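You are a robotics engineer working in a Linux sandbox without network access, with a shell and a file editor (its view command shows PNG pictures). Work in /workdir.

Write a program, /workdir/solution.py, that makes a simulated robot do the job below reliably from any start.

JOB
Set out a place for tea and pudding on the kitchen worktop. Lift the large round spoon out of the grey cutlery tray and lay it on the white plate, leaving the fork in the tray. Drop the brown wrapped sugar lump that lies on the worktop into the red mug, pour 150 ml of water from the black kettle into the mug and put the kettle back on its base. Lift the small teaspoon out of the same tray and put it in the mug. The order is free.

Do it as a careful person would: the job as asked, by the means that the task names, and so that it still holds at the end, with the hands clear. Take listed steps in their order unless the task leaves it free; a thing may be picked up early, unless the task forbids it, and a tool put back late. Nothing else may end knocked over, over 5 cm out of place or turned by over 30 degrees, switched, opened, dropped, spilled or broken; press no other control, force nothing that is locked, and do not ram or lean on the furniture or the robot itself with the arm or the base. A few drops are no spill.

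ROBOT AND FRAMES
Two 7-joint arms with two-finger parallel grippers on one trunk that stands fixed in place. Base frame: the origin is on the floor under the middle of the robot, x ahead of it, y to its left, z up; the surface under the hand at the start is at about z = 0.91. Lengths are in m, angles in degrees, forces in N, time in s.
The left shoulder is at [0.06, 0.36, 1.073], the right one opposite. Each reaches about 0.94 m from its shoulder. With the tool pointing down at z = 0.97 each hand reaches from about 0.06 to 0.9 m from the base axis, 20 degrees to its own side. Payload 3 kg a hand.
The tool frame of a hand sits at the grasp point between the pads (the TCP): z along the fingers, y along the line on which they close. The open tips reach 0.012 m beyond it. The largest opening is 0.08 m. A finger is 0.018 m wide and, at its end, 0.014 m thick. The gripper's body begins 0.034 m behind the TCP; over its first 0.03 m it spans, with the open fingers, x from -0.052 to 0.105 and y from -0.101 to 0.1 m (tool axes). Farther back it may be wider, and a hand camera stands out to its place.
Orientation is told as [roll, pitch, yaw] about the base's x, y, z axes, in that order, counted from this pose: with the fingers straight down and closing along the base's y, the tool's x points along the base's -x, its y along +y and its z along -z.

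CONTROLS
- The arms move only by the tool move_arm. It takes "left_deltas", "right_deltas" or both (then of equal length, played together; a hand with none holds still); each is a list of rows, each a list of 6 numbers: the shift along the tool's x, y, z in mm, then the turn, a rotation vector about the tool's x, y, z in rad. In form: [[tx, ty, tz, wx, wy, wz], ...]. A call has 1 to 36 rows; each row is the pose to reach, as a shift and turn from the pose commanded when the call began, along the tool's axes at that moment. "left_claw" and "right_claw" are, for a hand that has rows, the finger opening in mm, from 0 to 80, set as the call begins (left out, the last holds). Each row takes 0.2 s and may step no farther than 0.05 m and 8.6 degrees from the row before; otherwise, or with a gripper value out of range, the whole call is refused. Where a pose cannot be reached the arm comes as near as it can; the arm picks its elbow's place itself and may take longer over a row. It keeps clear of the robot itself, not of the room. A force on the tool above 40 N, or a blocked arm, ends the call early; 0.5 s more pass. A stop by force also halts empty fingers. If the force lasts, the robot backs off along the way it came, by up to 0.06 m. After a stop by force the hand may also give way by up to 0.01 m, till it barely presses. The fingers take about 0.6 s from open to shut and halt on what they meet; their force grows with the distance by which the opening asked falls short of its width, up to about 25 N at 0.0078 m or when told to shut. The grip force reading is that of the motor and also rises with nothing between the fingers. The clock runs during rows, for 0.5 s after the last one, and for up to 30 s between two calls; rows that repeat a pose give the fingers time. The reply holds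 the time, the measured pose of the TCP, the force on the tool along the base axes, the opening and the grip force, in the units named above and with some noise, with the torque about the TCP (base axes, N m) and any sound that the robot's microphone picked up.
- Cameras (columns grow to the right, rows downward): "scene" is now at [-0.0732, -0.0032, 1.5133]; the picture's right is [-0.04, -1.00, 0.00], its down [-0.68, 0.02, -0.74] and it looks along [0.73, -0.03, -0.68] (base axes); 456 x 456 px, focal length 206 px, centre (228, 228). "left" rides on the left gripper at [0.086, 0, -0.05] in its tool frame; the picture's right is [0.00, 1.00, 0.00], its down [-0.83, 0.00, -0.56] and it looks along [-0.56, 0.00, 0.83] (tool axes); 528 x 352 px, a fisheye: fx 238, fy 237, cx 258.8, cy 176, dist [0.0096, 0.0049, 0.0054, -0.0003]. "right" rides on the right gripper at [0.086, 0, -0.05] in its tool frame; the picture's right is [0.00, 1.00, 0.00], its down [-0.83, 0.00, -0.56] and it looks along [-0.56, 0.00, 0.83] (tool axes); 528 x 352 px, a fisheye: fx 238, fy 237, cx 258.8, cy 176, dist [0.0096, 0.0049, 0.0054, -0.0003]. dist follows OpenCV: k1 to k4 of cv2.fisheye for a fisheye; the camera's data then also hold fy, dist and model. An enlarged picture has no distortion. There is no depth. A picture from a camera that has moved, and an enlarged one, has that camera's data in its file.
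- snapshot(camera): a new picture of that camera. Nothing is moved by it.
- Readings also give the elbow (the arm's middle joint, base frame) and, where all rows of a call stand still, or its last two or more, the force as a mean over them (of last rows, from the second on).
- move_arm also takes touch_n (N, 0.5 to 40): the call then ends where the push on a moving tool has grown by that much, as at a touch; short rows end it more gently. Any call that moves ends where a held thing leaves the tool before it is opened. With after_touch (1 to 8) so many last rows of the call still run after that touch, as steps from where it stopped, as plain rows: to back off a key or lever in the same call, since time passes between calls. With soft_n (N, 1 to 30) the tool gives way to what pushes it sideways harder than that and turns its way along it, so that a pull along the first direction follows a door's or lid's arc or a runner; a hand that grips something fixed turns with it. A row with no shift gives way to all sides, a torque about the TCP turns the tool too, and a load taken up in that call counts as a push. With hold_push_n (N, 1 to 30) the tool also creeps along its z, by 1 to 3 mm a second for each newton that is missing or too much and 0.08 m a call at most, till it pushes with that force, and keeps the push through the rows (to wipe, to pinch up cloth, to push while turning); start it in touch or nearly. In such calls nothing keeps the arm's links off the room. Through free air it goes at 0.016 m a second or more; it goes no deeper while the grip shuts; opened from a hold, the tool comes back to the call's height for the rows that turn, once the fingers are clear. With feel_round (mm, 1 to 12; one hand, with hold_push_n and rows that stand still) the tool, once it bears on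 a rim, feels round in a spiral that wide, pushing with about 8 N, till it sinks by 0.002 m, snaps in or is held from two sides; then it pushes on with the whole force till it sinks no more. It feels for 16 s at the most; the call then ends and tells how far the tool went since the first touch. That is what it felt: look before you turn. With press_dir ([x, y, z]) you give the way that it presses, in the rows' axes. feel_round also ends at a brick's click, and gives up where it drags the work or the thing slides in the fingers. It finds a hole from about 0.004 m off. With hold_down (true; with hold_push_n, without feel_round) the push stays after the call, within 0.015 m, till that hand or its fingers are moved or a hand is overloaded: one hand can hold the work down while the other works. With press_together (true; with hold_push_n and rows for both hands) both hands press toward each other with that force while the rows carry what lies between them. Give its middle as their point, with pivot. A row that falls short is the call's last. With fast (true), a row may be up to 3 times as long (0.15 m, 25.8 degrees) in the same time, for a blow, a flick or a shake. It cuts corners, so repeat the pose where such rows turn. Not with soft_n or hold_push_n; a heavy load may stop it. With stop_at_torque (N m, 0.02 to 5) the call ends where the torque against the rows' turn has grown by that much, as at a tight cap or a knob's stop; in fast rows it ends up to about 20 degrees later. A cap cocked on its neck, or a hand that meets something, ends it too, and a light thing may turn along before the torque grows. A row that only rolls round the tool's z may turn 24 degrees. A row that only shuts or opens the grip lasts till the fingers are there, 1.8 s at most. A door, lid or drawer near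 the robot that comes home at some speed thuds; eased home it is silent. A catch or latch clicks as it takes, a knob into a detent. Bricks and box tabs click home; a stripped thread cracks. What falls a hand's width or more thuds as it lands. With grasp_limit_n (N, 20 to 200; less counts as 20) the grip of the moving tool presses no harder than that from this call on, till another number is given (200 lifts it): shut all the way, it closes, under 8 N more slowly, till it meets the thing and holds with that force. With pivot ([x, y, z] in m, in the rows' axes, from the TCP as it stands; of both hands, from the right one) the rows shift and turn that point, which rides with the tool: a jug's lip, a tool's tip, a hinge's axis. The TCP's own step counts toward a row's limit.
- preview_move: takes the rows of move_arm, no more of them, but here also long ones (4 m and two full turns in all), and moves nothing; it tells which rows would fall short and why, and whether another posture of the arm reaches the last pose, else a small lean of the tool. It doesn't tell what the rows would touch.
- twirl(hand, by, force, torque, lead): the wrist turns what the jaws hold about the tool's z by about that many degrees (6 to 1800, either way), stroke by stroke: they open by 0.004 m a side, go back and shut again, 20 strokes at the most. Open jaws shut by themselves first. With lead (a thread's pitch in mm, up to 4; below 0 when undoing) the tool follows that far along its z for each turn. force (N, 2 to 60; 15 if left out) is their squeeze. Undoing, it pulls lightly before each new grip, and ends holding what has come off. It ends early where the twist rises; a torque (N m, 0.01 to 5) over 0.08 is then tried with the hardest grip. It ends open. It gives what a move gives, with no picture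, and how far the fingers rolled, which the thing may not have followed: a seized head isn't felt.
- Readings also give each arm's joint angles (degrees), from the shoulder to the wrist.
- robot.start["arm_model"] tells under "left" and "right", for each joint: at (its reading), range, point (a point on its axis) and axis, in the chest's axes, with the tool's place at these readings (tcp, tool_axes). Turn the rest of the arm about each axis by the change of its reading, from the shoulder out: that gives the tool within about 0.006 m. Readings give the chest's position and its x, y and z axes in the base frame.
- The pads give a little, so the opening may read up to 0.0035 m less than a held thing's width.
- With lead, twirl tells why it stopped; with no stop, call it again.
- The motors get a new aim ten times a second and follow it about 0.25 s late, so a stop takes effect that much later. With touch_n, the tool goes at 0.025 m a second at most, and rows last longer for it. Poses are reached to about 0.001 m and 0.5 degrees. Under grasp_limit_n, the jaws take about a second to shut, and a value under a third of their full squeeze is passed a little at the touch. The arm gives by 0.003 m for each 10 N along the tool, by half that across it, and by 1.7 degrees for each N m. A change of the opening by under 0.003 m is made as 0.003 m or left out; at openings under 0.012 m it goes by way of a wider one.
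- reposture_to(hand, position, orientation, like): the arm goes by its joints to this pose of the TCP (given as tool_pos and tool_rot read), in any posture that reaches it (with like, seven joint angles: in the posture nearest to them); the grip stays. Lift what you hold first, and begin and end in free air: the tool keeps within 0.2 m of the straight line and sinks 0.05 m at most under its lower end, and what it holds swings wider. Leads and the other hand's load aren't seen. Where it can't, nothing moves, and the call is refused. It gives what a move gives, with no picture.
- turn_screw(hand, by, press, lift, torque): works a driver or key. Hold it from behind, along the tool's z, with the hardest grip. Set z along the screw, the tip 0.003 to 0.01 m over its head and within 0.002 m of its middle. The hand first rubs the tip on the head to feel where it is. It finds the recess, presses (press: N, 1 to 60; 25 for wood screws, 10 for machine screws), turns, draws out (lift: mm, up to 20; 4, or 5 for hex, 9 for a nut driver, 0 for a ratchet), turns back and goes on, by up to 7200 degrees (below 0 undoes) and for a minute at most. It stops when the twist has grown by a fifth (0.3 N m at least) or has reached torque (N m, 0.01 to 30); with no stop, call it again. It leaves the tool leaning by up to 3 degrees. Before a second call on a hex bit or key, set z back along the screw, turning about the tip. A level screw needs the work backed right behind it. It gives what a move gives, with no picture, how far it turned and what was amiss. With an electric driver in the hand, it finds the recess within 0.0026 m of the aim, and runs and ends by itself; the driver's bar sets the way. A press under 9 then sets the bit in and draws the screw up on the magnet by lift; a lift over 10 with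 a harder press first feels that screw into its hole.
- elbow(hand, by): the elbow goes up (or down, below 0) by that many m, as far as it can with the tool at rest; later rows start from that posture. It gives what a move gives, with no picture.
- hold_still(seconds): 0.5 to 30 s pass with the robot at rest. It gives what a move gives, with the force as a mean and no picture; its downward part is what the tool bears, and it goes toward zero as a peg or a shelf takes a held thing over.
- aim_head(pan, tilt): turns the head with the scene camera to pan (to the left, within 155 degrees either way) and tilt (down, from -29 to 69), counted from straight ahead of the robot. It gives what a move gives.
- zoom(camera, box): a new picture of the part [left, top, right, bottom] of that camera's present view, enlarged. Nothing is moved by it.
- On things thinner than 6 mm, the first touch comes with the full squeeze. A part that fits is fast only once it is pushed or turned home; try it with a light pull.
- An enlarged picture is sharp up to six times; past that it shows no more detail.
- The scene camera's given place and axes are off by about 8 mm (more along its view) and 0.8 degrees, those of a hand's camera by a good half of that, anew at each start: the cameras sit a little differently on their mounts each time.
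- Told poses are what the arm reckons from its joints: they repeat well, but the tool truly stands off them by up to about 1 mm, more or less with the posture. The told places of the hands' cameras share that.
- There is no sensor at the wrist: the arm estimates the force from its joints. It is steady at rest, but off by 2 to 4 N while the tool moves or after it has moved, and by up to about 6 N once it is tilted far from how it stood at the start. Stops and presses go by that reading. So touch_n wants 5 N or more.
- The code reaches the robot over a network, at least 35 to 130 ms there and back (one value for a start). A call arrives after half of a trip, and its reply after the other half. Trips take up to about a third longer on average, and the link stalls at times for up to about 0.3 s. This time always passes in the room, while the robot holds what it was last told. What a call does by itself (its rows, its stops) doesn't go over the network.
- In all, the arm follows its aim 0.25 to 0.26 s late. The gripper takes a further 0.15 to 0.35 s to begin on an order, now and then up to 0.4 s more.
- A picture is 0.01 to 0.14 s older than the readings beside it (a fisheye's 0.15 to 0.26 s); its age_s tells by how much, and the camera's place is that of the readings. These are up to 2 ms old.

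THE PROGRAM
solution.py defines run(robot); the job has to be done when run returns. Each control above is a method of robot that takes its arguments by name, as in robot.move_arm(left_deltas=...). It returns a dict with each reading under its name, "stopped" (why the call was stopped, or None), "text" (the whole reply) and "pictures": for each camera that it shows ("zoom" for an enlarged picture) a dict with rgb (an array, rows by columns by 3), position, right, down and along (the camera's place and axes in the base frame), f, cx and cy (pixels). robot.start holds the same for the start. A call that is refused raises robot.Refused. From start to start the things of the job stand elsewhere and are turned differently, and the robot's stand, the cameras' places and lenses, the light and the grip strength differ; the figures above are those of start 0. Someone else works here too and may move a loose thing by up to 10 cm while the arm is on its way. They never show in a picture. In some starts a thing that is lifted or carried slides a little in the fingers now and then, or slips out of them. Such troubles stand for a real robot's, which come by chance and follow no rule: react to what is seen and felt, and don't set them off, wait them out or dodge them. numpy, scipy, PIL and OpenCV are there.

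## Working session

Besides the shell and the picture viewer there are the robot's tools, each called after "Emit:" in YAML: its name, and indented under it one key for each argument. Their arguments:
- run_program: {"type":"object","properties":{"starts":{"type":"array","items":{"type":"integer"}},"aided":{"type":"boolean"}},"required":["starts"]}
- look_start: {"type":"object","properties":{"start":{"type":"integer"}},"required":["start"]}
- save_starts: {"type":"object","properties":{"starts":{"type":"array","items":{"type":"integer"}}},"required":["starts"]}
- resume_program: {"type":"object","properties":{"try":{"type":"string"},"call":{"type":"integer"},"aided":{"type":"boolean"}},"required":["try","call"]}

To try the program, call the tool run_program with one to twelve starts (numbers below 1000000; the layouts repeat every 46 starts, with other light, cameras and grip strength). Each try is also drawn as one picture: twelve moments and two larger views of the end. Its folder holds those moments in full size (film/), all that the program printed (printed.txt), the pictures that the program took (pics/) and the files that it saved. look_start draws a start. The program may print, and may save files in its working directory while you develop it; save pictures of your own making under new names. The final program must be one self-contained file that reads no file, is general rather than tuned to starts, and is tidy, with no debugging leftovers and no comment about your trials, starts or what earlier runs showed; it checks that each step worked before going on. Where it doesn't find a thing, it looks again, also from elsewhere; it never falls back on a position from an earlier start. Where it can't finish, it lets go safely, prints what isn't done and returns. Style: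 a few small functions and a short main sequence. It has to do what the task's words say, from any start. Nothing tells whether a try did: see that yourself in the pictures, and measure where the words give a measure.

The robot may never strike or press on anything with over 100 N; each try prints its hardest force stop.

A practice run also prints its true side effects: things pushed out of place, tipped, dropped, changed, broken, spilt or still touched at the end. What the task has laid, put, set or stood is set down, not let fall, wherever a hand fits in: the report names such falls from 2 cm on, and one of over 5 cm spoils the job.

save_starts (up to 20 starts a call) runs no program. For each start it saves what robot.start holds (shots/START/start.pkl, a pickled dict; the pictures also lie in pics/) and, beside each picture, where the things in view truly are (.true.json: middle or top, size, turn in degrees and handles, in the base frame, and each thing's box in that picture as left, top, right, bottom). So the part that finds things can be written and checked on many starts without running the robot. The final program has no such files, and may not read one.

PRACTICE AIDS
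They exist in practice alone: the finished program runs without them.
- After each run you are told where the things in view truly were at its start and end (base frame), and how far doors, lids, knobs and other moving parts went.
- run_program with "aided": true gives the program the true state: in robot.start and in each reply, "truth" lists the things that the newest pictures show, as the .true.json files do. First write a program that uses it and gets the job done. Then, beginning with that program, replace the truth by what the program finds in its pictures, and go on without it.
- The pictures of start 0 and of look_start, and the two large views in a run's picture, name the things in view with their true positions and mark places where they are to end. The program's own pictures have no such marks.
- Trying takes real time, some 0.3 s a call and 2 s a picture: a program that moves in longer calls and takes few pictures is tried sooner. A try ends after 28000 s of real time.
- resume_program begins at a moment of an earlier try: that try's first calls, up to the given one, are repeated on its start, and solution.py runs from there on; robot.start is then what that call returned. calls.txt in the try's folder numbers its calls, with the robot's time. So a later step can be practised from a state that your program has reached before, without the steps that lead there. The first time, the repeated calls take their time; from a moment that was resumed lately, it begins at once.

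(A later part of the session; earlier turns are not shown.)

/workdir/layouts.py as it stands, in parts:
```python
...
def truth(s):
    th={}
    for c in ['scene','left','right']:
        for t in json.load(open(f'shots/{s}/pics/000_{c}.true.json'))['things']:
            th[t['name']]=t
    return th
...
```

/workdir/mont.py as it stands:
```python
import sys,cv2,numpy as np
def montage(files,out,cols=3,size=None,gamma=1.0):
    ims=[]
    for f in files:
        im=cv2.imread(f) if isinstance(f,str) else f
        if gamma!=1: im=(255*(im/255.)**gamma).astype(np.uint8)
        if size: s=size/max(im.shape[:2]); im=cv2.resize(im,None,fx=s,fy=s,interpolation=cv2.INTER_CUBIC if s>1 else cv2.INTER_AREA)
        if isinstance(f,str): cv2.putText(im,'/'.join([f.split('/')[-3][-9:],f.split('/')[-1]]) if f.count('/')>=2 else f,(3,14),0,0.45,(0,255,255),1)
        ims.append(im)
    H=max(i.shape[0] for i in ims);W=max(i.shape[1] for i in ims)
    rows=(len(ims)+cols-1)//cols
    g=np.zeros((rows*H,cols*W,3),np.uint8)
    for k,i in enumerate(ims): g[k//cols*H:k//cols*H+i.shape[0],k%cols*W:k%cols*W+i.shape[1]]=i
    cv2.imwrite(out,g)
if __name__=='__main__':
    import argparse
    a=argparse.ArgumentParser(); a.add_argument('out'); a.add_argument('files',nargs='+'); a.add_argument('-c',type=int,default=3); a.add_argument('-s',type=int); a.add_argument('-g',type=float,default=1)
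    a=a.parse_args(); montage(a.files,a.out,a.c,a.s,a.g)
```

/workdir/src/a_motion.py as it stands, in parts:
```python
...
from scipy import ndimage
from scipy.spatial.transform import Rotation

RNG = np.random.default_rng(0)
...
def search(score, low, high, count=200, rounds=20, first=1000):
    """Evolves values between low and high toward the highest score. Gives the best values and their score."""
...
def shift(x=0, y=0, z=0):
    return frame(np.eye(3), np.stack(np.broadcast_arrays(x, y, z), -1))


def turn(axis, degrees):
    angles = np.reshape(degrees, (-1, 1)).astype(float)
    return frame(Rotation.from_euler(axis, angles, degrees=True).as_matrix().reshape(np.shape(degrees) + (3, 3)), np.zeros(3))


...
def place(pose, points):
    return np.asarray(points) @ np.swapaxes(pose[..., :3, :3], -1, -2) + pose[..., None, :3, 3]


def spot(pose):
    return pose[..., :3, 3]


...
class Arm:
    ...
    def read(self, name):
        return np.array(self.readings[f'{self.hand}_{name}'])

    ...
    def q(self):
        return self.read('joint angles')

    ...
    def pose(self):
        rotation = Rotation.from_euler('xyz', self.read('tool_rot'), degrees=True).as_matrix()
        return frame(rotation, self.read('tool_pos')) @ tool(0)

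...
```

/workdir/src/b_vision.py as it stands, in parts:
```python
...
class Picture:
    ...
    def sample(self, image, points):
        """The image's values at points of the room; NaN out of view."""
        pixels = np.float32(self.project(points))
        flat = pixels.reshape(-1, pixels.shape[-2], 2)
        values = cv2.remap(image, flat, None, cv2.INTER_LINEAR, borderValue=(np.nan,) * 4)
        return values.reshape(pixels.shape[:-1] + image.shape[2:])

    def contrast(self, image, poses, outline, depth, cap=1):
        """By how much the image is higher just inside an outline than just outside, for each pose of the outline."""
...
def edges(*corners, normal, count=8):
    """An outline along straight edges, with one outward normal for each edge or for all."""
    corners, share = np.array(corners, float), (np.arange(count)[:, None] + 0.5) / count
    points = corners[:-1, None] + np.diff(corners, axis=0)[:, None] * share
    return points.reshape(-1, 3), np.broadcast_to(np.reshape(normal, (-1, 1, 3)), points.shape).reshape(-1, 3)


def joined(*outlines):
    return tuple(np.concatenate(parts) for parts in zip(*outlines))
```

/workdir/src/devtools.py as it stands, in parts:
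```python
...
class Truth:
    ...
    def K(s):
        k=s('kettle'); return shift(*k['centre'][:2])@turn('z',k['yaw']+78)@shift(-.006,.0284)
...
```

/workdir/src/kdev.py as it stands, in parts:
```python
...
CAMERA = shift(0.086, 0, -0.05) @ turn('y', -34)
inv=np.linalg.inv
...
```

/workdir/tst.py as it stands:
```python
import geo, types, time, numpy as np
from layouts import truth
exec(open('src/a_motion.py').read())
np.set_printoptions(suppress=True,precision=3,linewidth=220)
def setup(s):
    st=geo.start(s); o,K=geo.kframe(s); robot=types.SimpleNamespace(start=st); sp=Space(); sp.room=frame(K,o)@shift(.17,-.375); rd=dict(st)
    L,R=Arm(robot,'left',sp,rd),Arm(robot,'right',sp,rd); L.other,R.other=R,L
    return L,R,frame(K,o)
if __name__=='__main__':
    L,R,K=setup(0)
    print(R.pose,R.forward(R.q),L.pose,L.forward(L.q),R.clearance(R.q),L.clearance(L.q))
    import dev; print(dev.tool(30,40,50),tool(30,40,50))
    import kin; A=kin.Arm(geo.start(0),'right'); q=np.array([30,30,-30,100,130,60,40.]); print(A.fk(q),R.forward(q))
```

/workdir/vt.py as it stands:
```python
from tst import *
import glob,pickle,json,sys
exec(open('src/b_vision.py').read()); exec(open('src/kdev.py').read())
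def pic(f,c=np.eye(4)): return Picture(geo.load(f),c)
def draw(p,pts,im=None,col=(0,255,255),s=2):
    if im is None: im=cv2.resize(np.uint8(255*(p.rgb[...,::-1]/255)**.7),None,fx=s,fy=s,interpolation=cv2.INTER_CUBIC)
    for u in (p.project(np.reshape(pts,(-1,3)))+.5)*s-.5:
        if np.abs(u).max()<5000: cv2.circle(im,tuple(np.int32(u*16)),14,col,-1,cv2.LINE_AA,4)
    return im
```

```bash
cd /workdir && cat >> vt.py <<'EOF'
PADS=joined(*[edges((.009,s*.048,.011),(.009,s*.048,-.0052),(-.009,s*.048,-.0052),normal=[(0,s,0),(0,0,-1)]) for s in (-1,1)])
TOOLCAM=CAMERA@turn('z',90)
def calib(run,hand):
    p=pic(f'{run}/pics/000_{hand}.png'); err=lambda v: shift(*v.T[:3])@turn('z',v.T[3])
    v,m=search(lambda v:p.contrast(-p.light,p.camera@inv(err(v))@inv(TOOLCAM),PADS,.002,.5),[-.012]*3+[-1.5],[.012]*3+[1.5],150,30,3000)
    return err(v)
EOF
cat > t6.py <<'EOF'
from vt import *
import mont
ims=[]
for s,hand,i in ((24,'right',6),(12,'right',6),(6,'left',6)):
    run=f'runs/019_start{s}'; c=calib(run,hand); L,R,K=setup(s); k=K@shift(z=.926)@turn('z',-78); print(spot(K),spot(c))
    p=pic(sorted(glob.glob(run+'/pics/*zoom.png'))[i],c); print(place(inv(k),[spot(p.camera)]))
    xs,zs=np.meshgrid(np.arange(-.09,.14,.00036),np.arange(.26,-.02,-.00036))
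    im=p.sample(p.rgb,place(k,np.stack([xs,0*xs,zs],-1))); im=np.uint8(255*(np.nan_to_num(im)[...,::-1]/255)**.55).copy()
    for x in np.arange(-.08,.14,.02):
        for z in np.arange(0,.26,.02): cv2.circle(im,(int(round((x+.09)/.00036)),int(round((.26-z)/.00036))),2,(0,0,255) if min(abs(x),abs(z),abs(z-.1),abs(z-.2),abs(x-.1))<1e-6 else (0,255,255),-1)
    ims.append(im)
mont.montage(ims,'mine/m.png',3)
EOF
python3 t6.py
```

```text
[ 0.81  -0.085  0.   ] [ 0.     0.002 -0.002]
[[ 0.05  -0.301  0.247]]
[ 0.66  -0.135  0.   ] [-0.003  0.006 -0.002]
[[ 0.025 -0.242  0.223]]
[0.774 0.583 0.   ] [-0.002  0.002 -0.002]
[[-0.025 -0.272  0.244]]
```

View /workdir/mine/m.png

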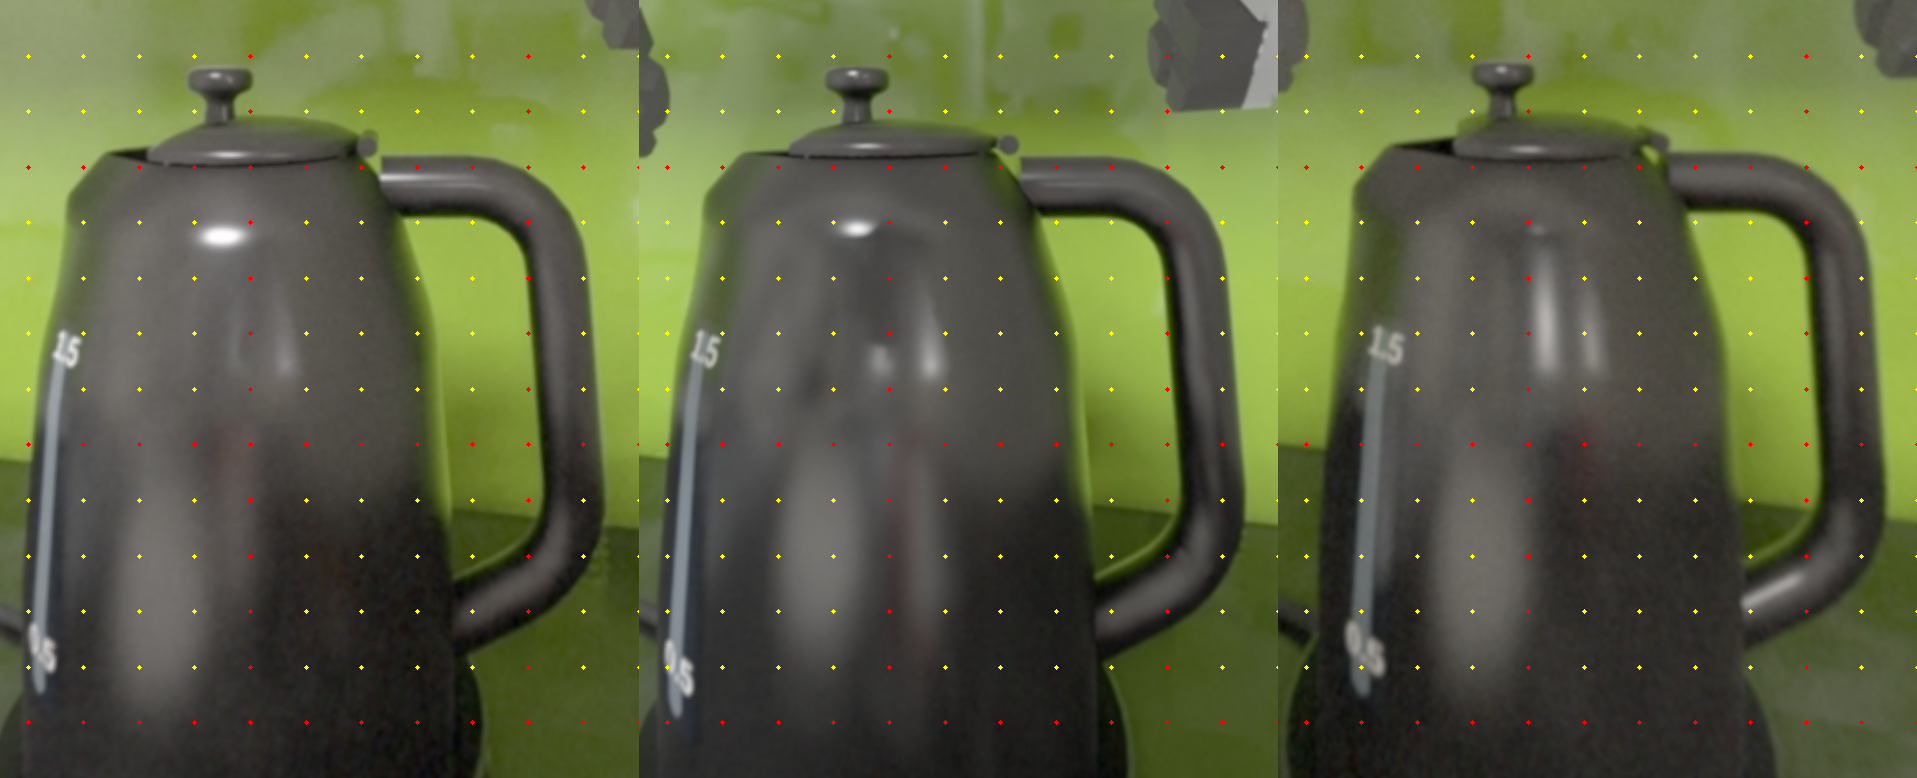

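```bash
cd /workdir && cat >> src/b_vision.py <<'EOF'


def moved(pose, outline):
    return place(pose, outline[0]), outline[1] @ pose[:3, :3].T


def lathe(*profile, spacing=0.004):
    """Points and normals on a solid of revolution, from its profile (radius, z) read upward."""
    parts = []
    for (r0, z0), (r1, z1) in zip(profile, profile[1:]):
        length = np.hypot(r1 - r0, z1 - z0)
        parts.append(edges((r0, 0, z0), (r1, 0, z1), normal=np.array([z1 - z0, 0, r0 - r1]) / length, count=int(length / spacing) + 1))
    return joined(*[moved(pose, joined(*parts)) for pose in turn('z', np.arange(0, 360, 4))])


def tube(radius, *line):
    """Points and normals on a tube round a line of (x, z) points."""
    return joined(*[moved(shift(x, 0, z) @ turn('y', np.degrees(np.arctan2(dx, dz))), lathe((radius, 0), (radius, np.hypot(dx, dz))))
                    for (x, z), (dx, dz) in zip(line, np.diff(line, axis=0))])


def silhouette(surface, pose, picture):
    """The points of a surface at which the camera's rays graze it."""
    points, normals = surface
    rays = points - spot(np.linalg.inv(pose) @ picture.camera)
    grazing = np.abs((rays * normals).sum(1)) < 0.03 * np.linalg.norm(rays, axis=1)
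    return points[grazing], normals[grazing]
EOF
cat > t7.py <<'EOF'
from vt import *
import mont
from scipy.optimize import minimize
np.set_printoptions(precision=4)
P=[]
for s,hand in ((24,'right'),(12,'right'),(6,'left')):
    run=f'runs/019_start{s}'; c=calib(run,hand); L,R,K=setup(s); k=K@shift(z=.926)@turn('z',-78)
    for i in (5,6,7,8): P.append((pic(sorted(glob.glob(run+'/pics/*zoom.png'))[i],c),k))
def model(b,h,kn):
    return joined(lathe(*b),tube(.0105,*h),moved(shift(-.011),lathe(*kn)))
b=np.array([(.074,.02),(.072,.075),(.0665,.135),(.058,.165),(.05,.187),(.039,.205),(.034,.2115),(.018,.2165),(0,.2175)])
h=np.array([(.052,.193),(.08,.193),(.098,.187),(.1085,.173),(.112,.16),(.117,.085),(.114,.066),(.102,.052),(.08,.04)])
kn=np.array([(.005,.217),(.005,.225),(.0115,.229),(.0115,.234),(.008,.2362),(0,.2365)])
def fitpose(p,k,M,dof):
    o=silhouette(M,k,p); mid=shift(z=.14)
    f=lambda v: k@mid@shift(*v.T[:3])@turn('z',v.T[3])@inv(mid)
    v,m=search(lambda v:p.contrast(-p.light,f(v),o,.003,.3),-np.array(dof),dof,100,20,300); return f(v),v,m
M=model(b,h,kn)
ks=[]
for p,k in P:
    k2,v,m=fitpose(p,k,M,[.006,.006,.006,4]); print(v[:3]*1000,v[3],m); ks.append(k)
ims=[draw(p,place(k,silhouette(M,k,p)[0]),s=1.2) for (p,_),k in zip(P,ks)]
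mont.montage([ims[i] for i in (0,1,3,4,6,11)],'mine/m.png',3)
EOF
python3 t7.py
```

```text
[1.9088 0.8537 0.5988] 0.1675125001013636 0.44824105501174927
[-0.8402 -5.8127 -1.0272] 2.9657559088349807 0.6827595233917236
[-1.1891  3.7284 -0.4638] -1.8649158756742064 0.7106446027755737
[-0.4823  0.6475 -0.9202] -0.5522908866770088 0.5446688532829285
[0.4799 3.2646 0.5409] -0.5435287878464026 0.5882901549339294
[ 0.931   5.9593 -0.3697] -2.990005249061804 0.6440394520759583
[-0.9204  2.3267 -0.9342] -2.3126019994158624 0.7202216386795044
[ 1.636  -0.1397 -3.2104] 0.16739158262942652 0.5562799572944641
[5.2821 5.3875 2.4467] -0.9038100022438696 0.5485876798629761
[-1.2956 -4.6162  1.2463] 1.3957367418602458 0.6736291646957397
[ 0.0662 -1.607   1.9039] 0.2624815695626078 0.6797800064086914
[ 1.1269 -6.      2.8339] 2.7251505310796085 0.49514076113700867
```

View /workdir/mine/m.png

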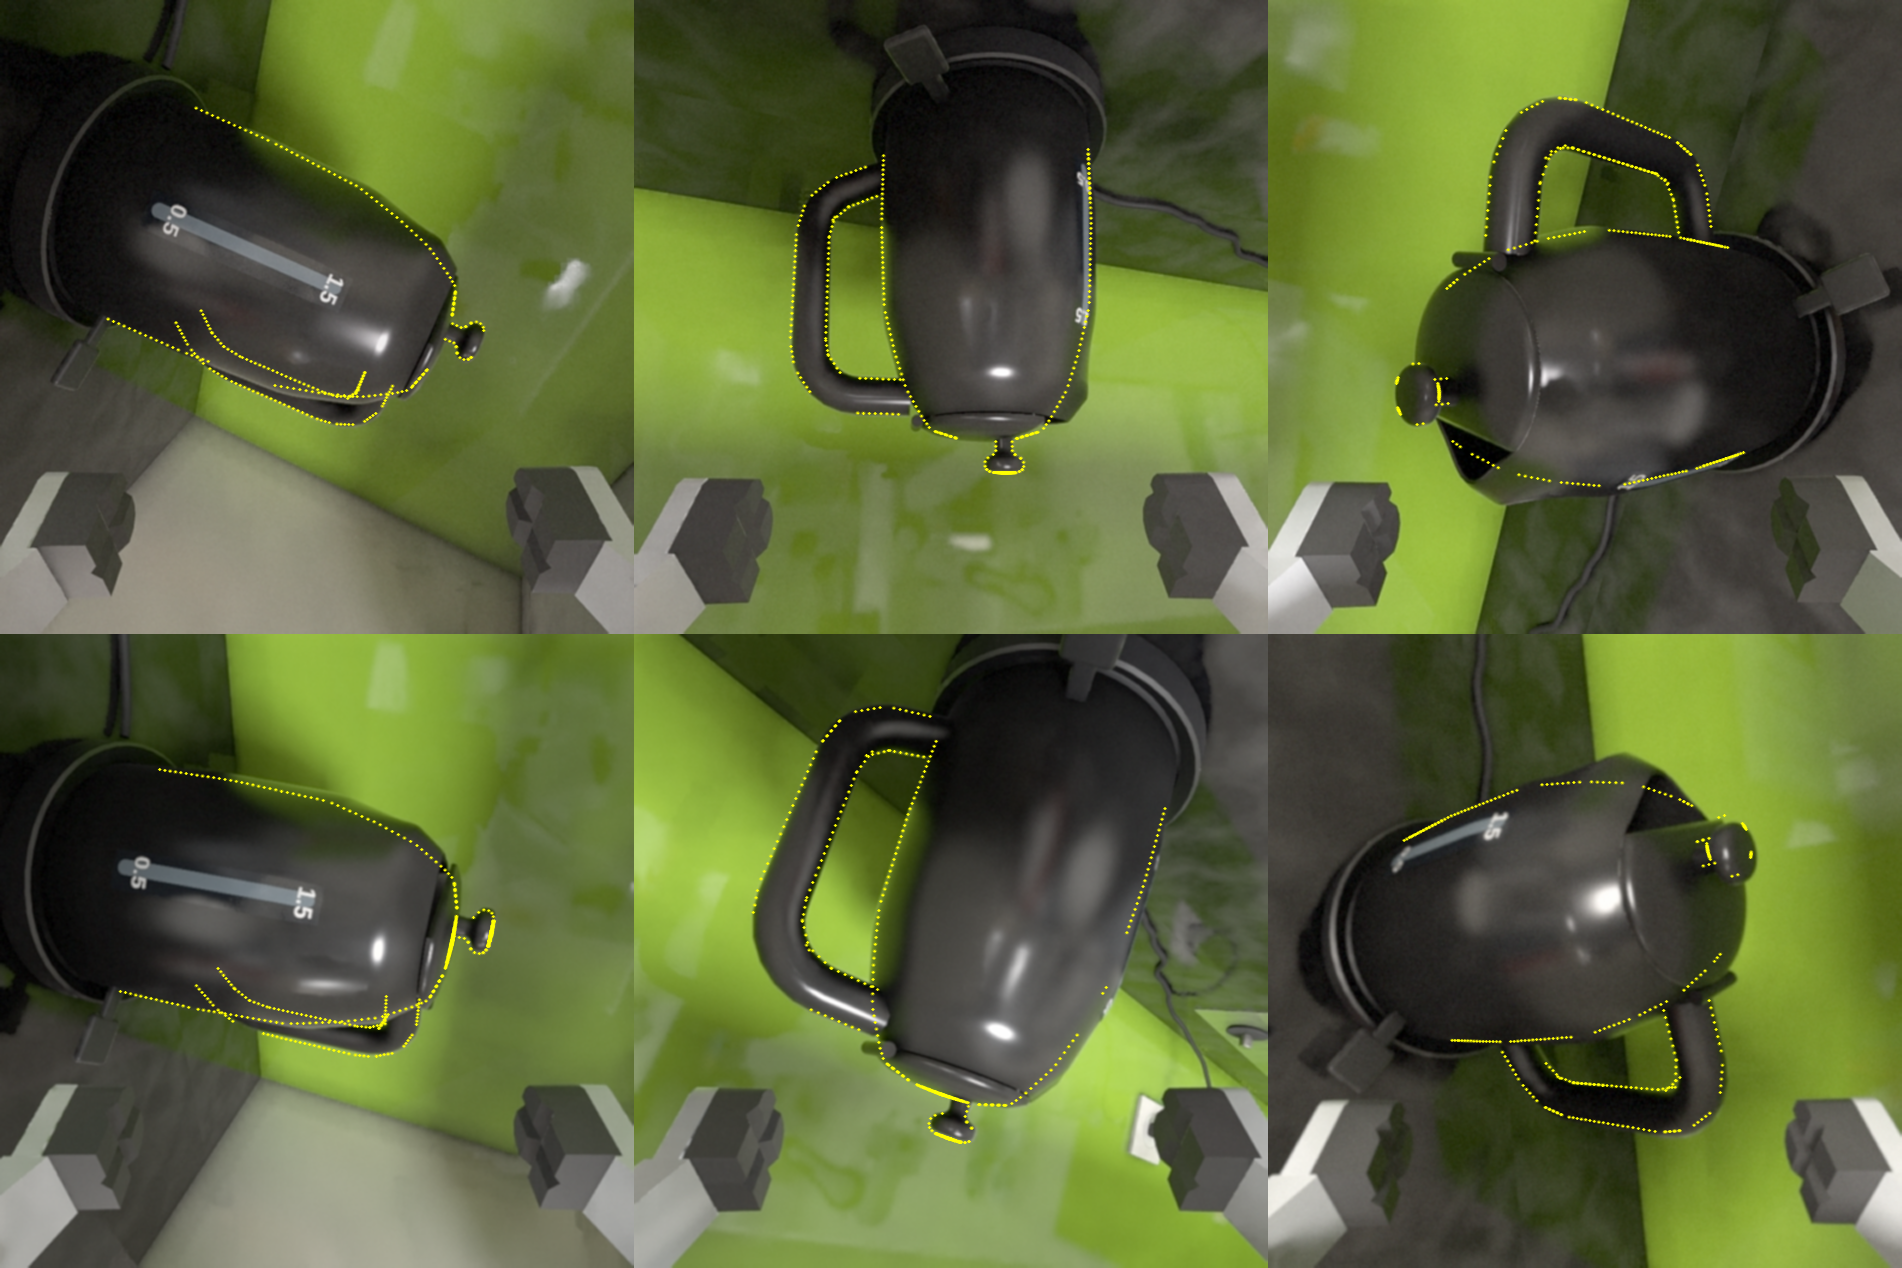

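```bash
cd /workdir && python3 - <<'EOF'
s=open('src/b_vision.py').read()
a=s.index('def lathe('); b=s.index('def silhouette(')
s=s[:a]+'''def curve(knots):
    """An outline along a smooth line through (x, z) knots given in mm."""
    way = np.cumsum(np.linalg.norm(np.diff(knots, axis=0, prepend=knots[:1]), axis=1))
    line, steps = PchipInterpolator(way, knots), np.arange(0, way[-1], 2.5)
    (x, z), (dx, dz) = line(steps).T / 1000, line(steps, 1).T
    return np.stack([x, 0 * x, z], -1), np.stack([dz, 0 * x, -dx], -1) / np.hypot(dx, dz)[:, None]


def lathe(x, profile):
    """The surface of an upright solid of revolution."""
    return joined(*[moved(shift(x / 1000) @ pose, curve(profile)) for pose in turn('z', np.arange(0, 360, 4))])


def tube(radius, knots):
    line, across = curve(knots)
    normals = [np.cos(angle) * across + (0, np.sin(angle), 0) for angle in np.radians(np.arange(0, 360, 4))]
    return joined(*[(line + radius / 1000 * normal, normal) for normal in normals])


'''+s[b:]
s=s.replace("def lathe(x, profile):\n    \"\"\"The surface of an upright solid of revolution.\"\"\"\n    return joined(*[moved(shift(x / 1000) @ pose, curve(profile))","def lathe(x, profile):\n    \"\"\"The surface of an upright solid of revolution.\"\"\"\n    outline = curve(profile)\n    return joined(*[moved(shift(x / 1000) @ pose, outline)")
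open('src/b_vision.py','w').write(s)
s=open('src/a_motion.py').read()
s=s.replace('from scipy.spatial','from scipy.interpolate import PchipInterpolator\nfrom scipy.spatial')
open('src/a_motion.py','w').write(s)
EOF
cat > t7.py <<'EOF'
from vt import *
import mont
np.set_printoptions(precision=1)
P=[]
for s,hand in ((24,'right'),(12,'right'),(6,'left')):
    run=f'runs/019_start{s}'; c=calib(run,hand); L,R,K=setup(s); k=K@shift(z=.926)@turn('z',-78)
    for i in (5,6,7,8): P.append([pic(sorted(glob.glob(run+'/pics/*zoom.png'))[i],c),k,k])
parts=[[lathe,0.,np.array([(74,20),(72,75),(66.5,135),(58,165),(50,187),(39,205),(32,212),(18,216.5),(0,217.5)])],
 [tube,10.5,np.array([(52,193),(80,193),(98,187),(108.5,173),(112,155),(116.5,90),(114,66),(102,52),(80,40)])],
 [lathe,-11.,np.array([(5,218),(5,224),(11,228),(11.3,233),(8,236),(0,236.5)])],
 [lathe,-42.,np.array([(23.,150),(23,187),(10,204)])]]
def sc(part):
    M=part[0](*part[1:]); t=[]
    for p,k,_ in P:
        o=silhouette(M,k,p)
        if len(o[0]): t.append(p.contrast(-p.light,k[None],o,.002,.25)[0])
    return np.mean(t)
def fitpose(ps,k,M,dof):
    os=[silhouette(M,k,p) for p in ps]
    f=lambda v: k@shift(*v.T[:3])@turn('z',v.T[3])
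    v,m=search(lambda v:sum(p.contrast(-p.light,f(v),o,.003,.3) for p,o in zip(ps,os))/len(ps),-np.array(dof),dof,60,20,200); return f(v),v,m
for it in range(3):
    M=joined(*[q[0](*q[1:]) for q in parts])
    for e in P: e[1],v,m=fitpose([e[0]],e[2],M,[.0015,.0015,.0015,.5])
    for part in parts:
        best=sc(part)
        for j in range(60):
            kn=part[2]+RNG.normal(0,.4,part[2].shape)*(RNG.random((len(part[2]),1))<.3)*[1,1]; kn[0,1]=part[2][0,1]
            if kn[-1,0]<3: kn[-1,0]=0
            new=[part[0],part[1]+(RNG.normal(0,.2) if part[1] and j%4==0 else 0),kn]; v=sc(new)
            if v>best+2e-4: best=v; part[:]=new
        if it==2: print(round(best,3),round(part[1],1),part[2].round(1).tolist())
M=joined(*[q[0](*q[1:]) for q in parts]); print(len(M[0]),[len(silhouette(M,k,p)[0]) for p,k,_ in P])
for r in range(3):
    for sel in ((3,),(1,3),(2,3),(0,2),(0,1,2,3)):
        k2,v,m=fitpose([P[4*r+i][0] for i in sel],P[4*r][2],M,[.006,.006,0,4]); print(sel,v[:2]*1000,v[3].round(1),m.round(2),end=' | ')
    print()
EOF
python3 t7.py
```

```text
0.485 0.0 [[76.2, 20.0], [71.5, 74.9], [67.1, 136.8], [57.9, 165.8], [51.2, 190.3], [41.1, 206.2], [33.4, 213.3], [17.5, 216.5], [0.0, 218.2]]
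0.75 10.7 [[51.2, 193.0], [79.5, 193.8], [98.3, 186.8], [109.1, 173.1], [111.5, 155.8], [116.7, 89.7], [114.3, 66.5], [101.8, 51.9], [80.3, 40.7]]
0.714 -10.3 [[5.3, 218.0], [5.0, 224.0], [10.8, 227.0], [12.3, 231.4], [8.1, 236.2], [0.0, 236.6]]
0.289 -41.2 [[21.4, 150.0], [22.1, 185.7], [10.6, 204.2]]
19710 [609, 717, 773, 534, 763, 676, 767, 535, 659, 731, 509, 531]
(3,) [-0.5  0.8] -0.9 0.57 | (1, 3) [-1.   0.3] -0.7 0.57 | (2, 3) [-0.8  0.1] -0.5 0.6 | (0, 2) [-1.1 -0.6] 0.3 0.52 | (0, 1, 2, 3) [-0.9 -0.2] -0.3 0.54 | 
(3,) [0.8 0.8] -1.2 0.57 | (1, 3) [-1.1 -6. ] 1.9 0.53 | (2, 3) [0.1 2. ] -2.4 0.54 | (0, 2) [-2.   0.5] -0.2 0.54 | (0, 1, 2, 3) [-1.1  2.6] -3.0 0.51 | 
(3,) [ 1.7 -3.7] 2.3 0.51 | (1, 3) [ 1.2 -1.7] 1.1 0.53 | (2, 3) [ 0.5 -3.8] 1.7 0.5 | (0, 2) [-0.7  1.2] 0.1 0.49 | (0, 1, 2, 3) [-0.3  1. ] -0.8 0.5 | 
```

```bash
cd /workdir && cat > t8.py <<'EOF'
from vt import *
import mont
np.set_printoptions(precision=1)
# spoon outlines and others on calibrated rectified views
ims=[]
for s in (24,6):
    run=f'runs/019_start{s}'; c=calib(run,'left'); fs=sorted(glob.glob(run+'/pics/*zoom.png')); T=truth(s)
    for n,f in (('spoon',fs[-3]),('teaspoon',fs[-2])):
        p=pic(f,c); k=shift(*T[n]['centre'])@turn('z',T[n]['yaw'])
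        xs,ys=np.meshgrid(np.arange(-.125,.125,.00025),np.arange(.035,-.035,-.00025))
        im=p.sample(p.rgb,place(k,np.stack([xs,ys,0*xs],-1))); im=np.uint8(np.nan_to_num(im)[...,::-1]).copy()
        for x in np.arange(-.12,.125,.01):
            for y in np.arange(-.03,.035,.01): cv2.circle(im,(int(round((x+.125)/.00025)),int(round((.035-y)/.00025))),1,(0,0,255) if min(abs(x),abs(y),abs(abs(x)-.05))<1e-6 else (0,255,255),-1)
        ims.append(im)
cv2.imwrite('mine/m.png',np.vstack(ims))
EOF
python3 t8.py
```

```text
(no output)
```

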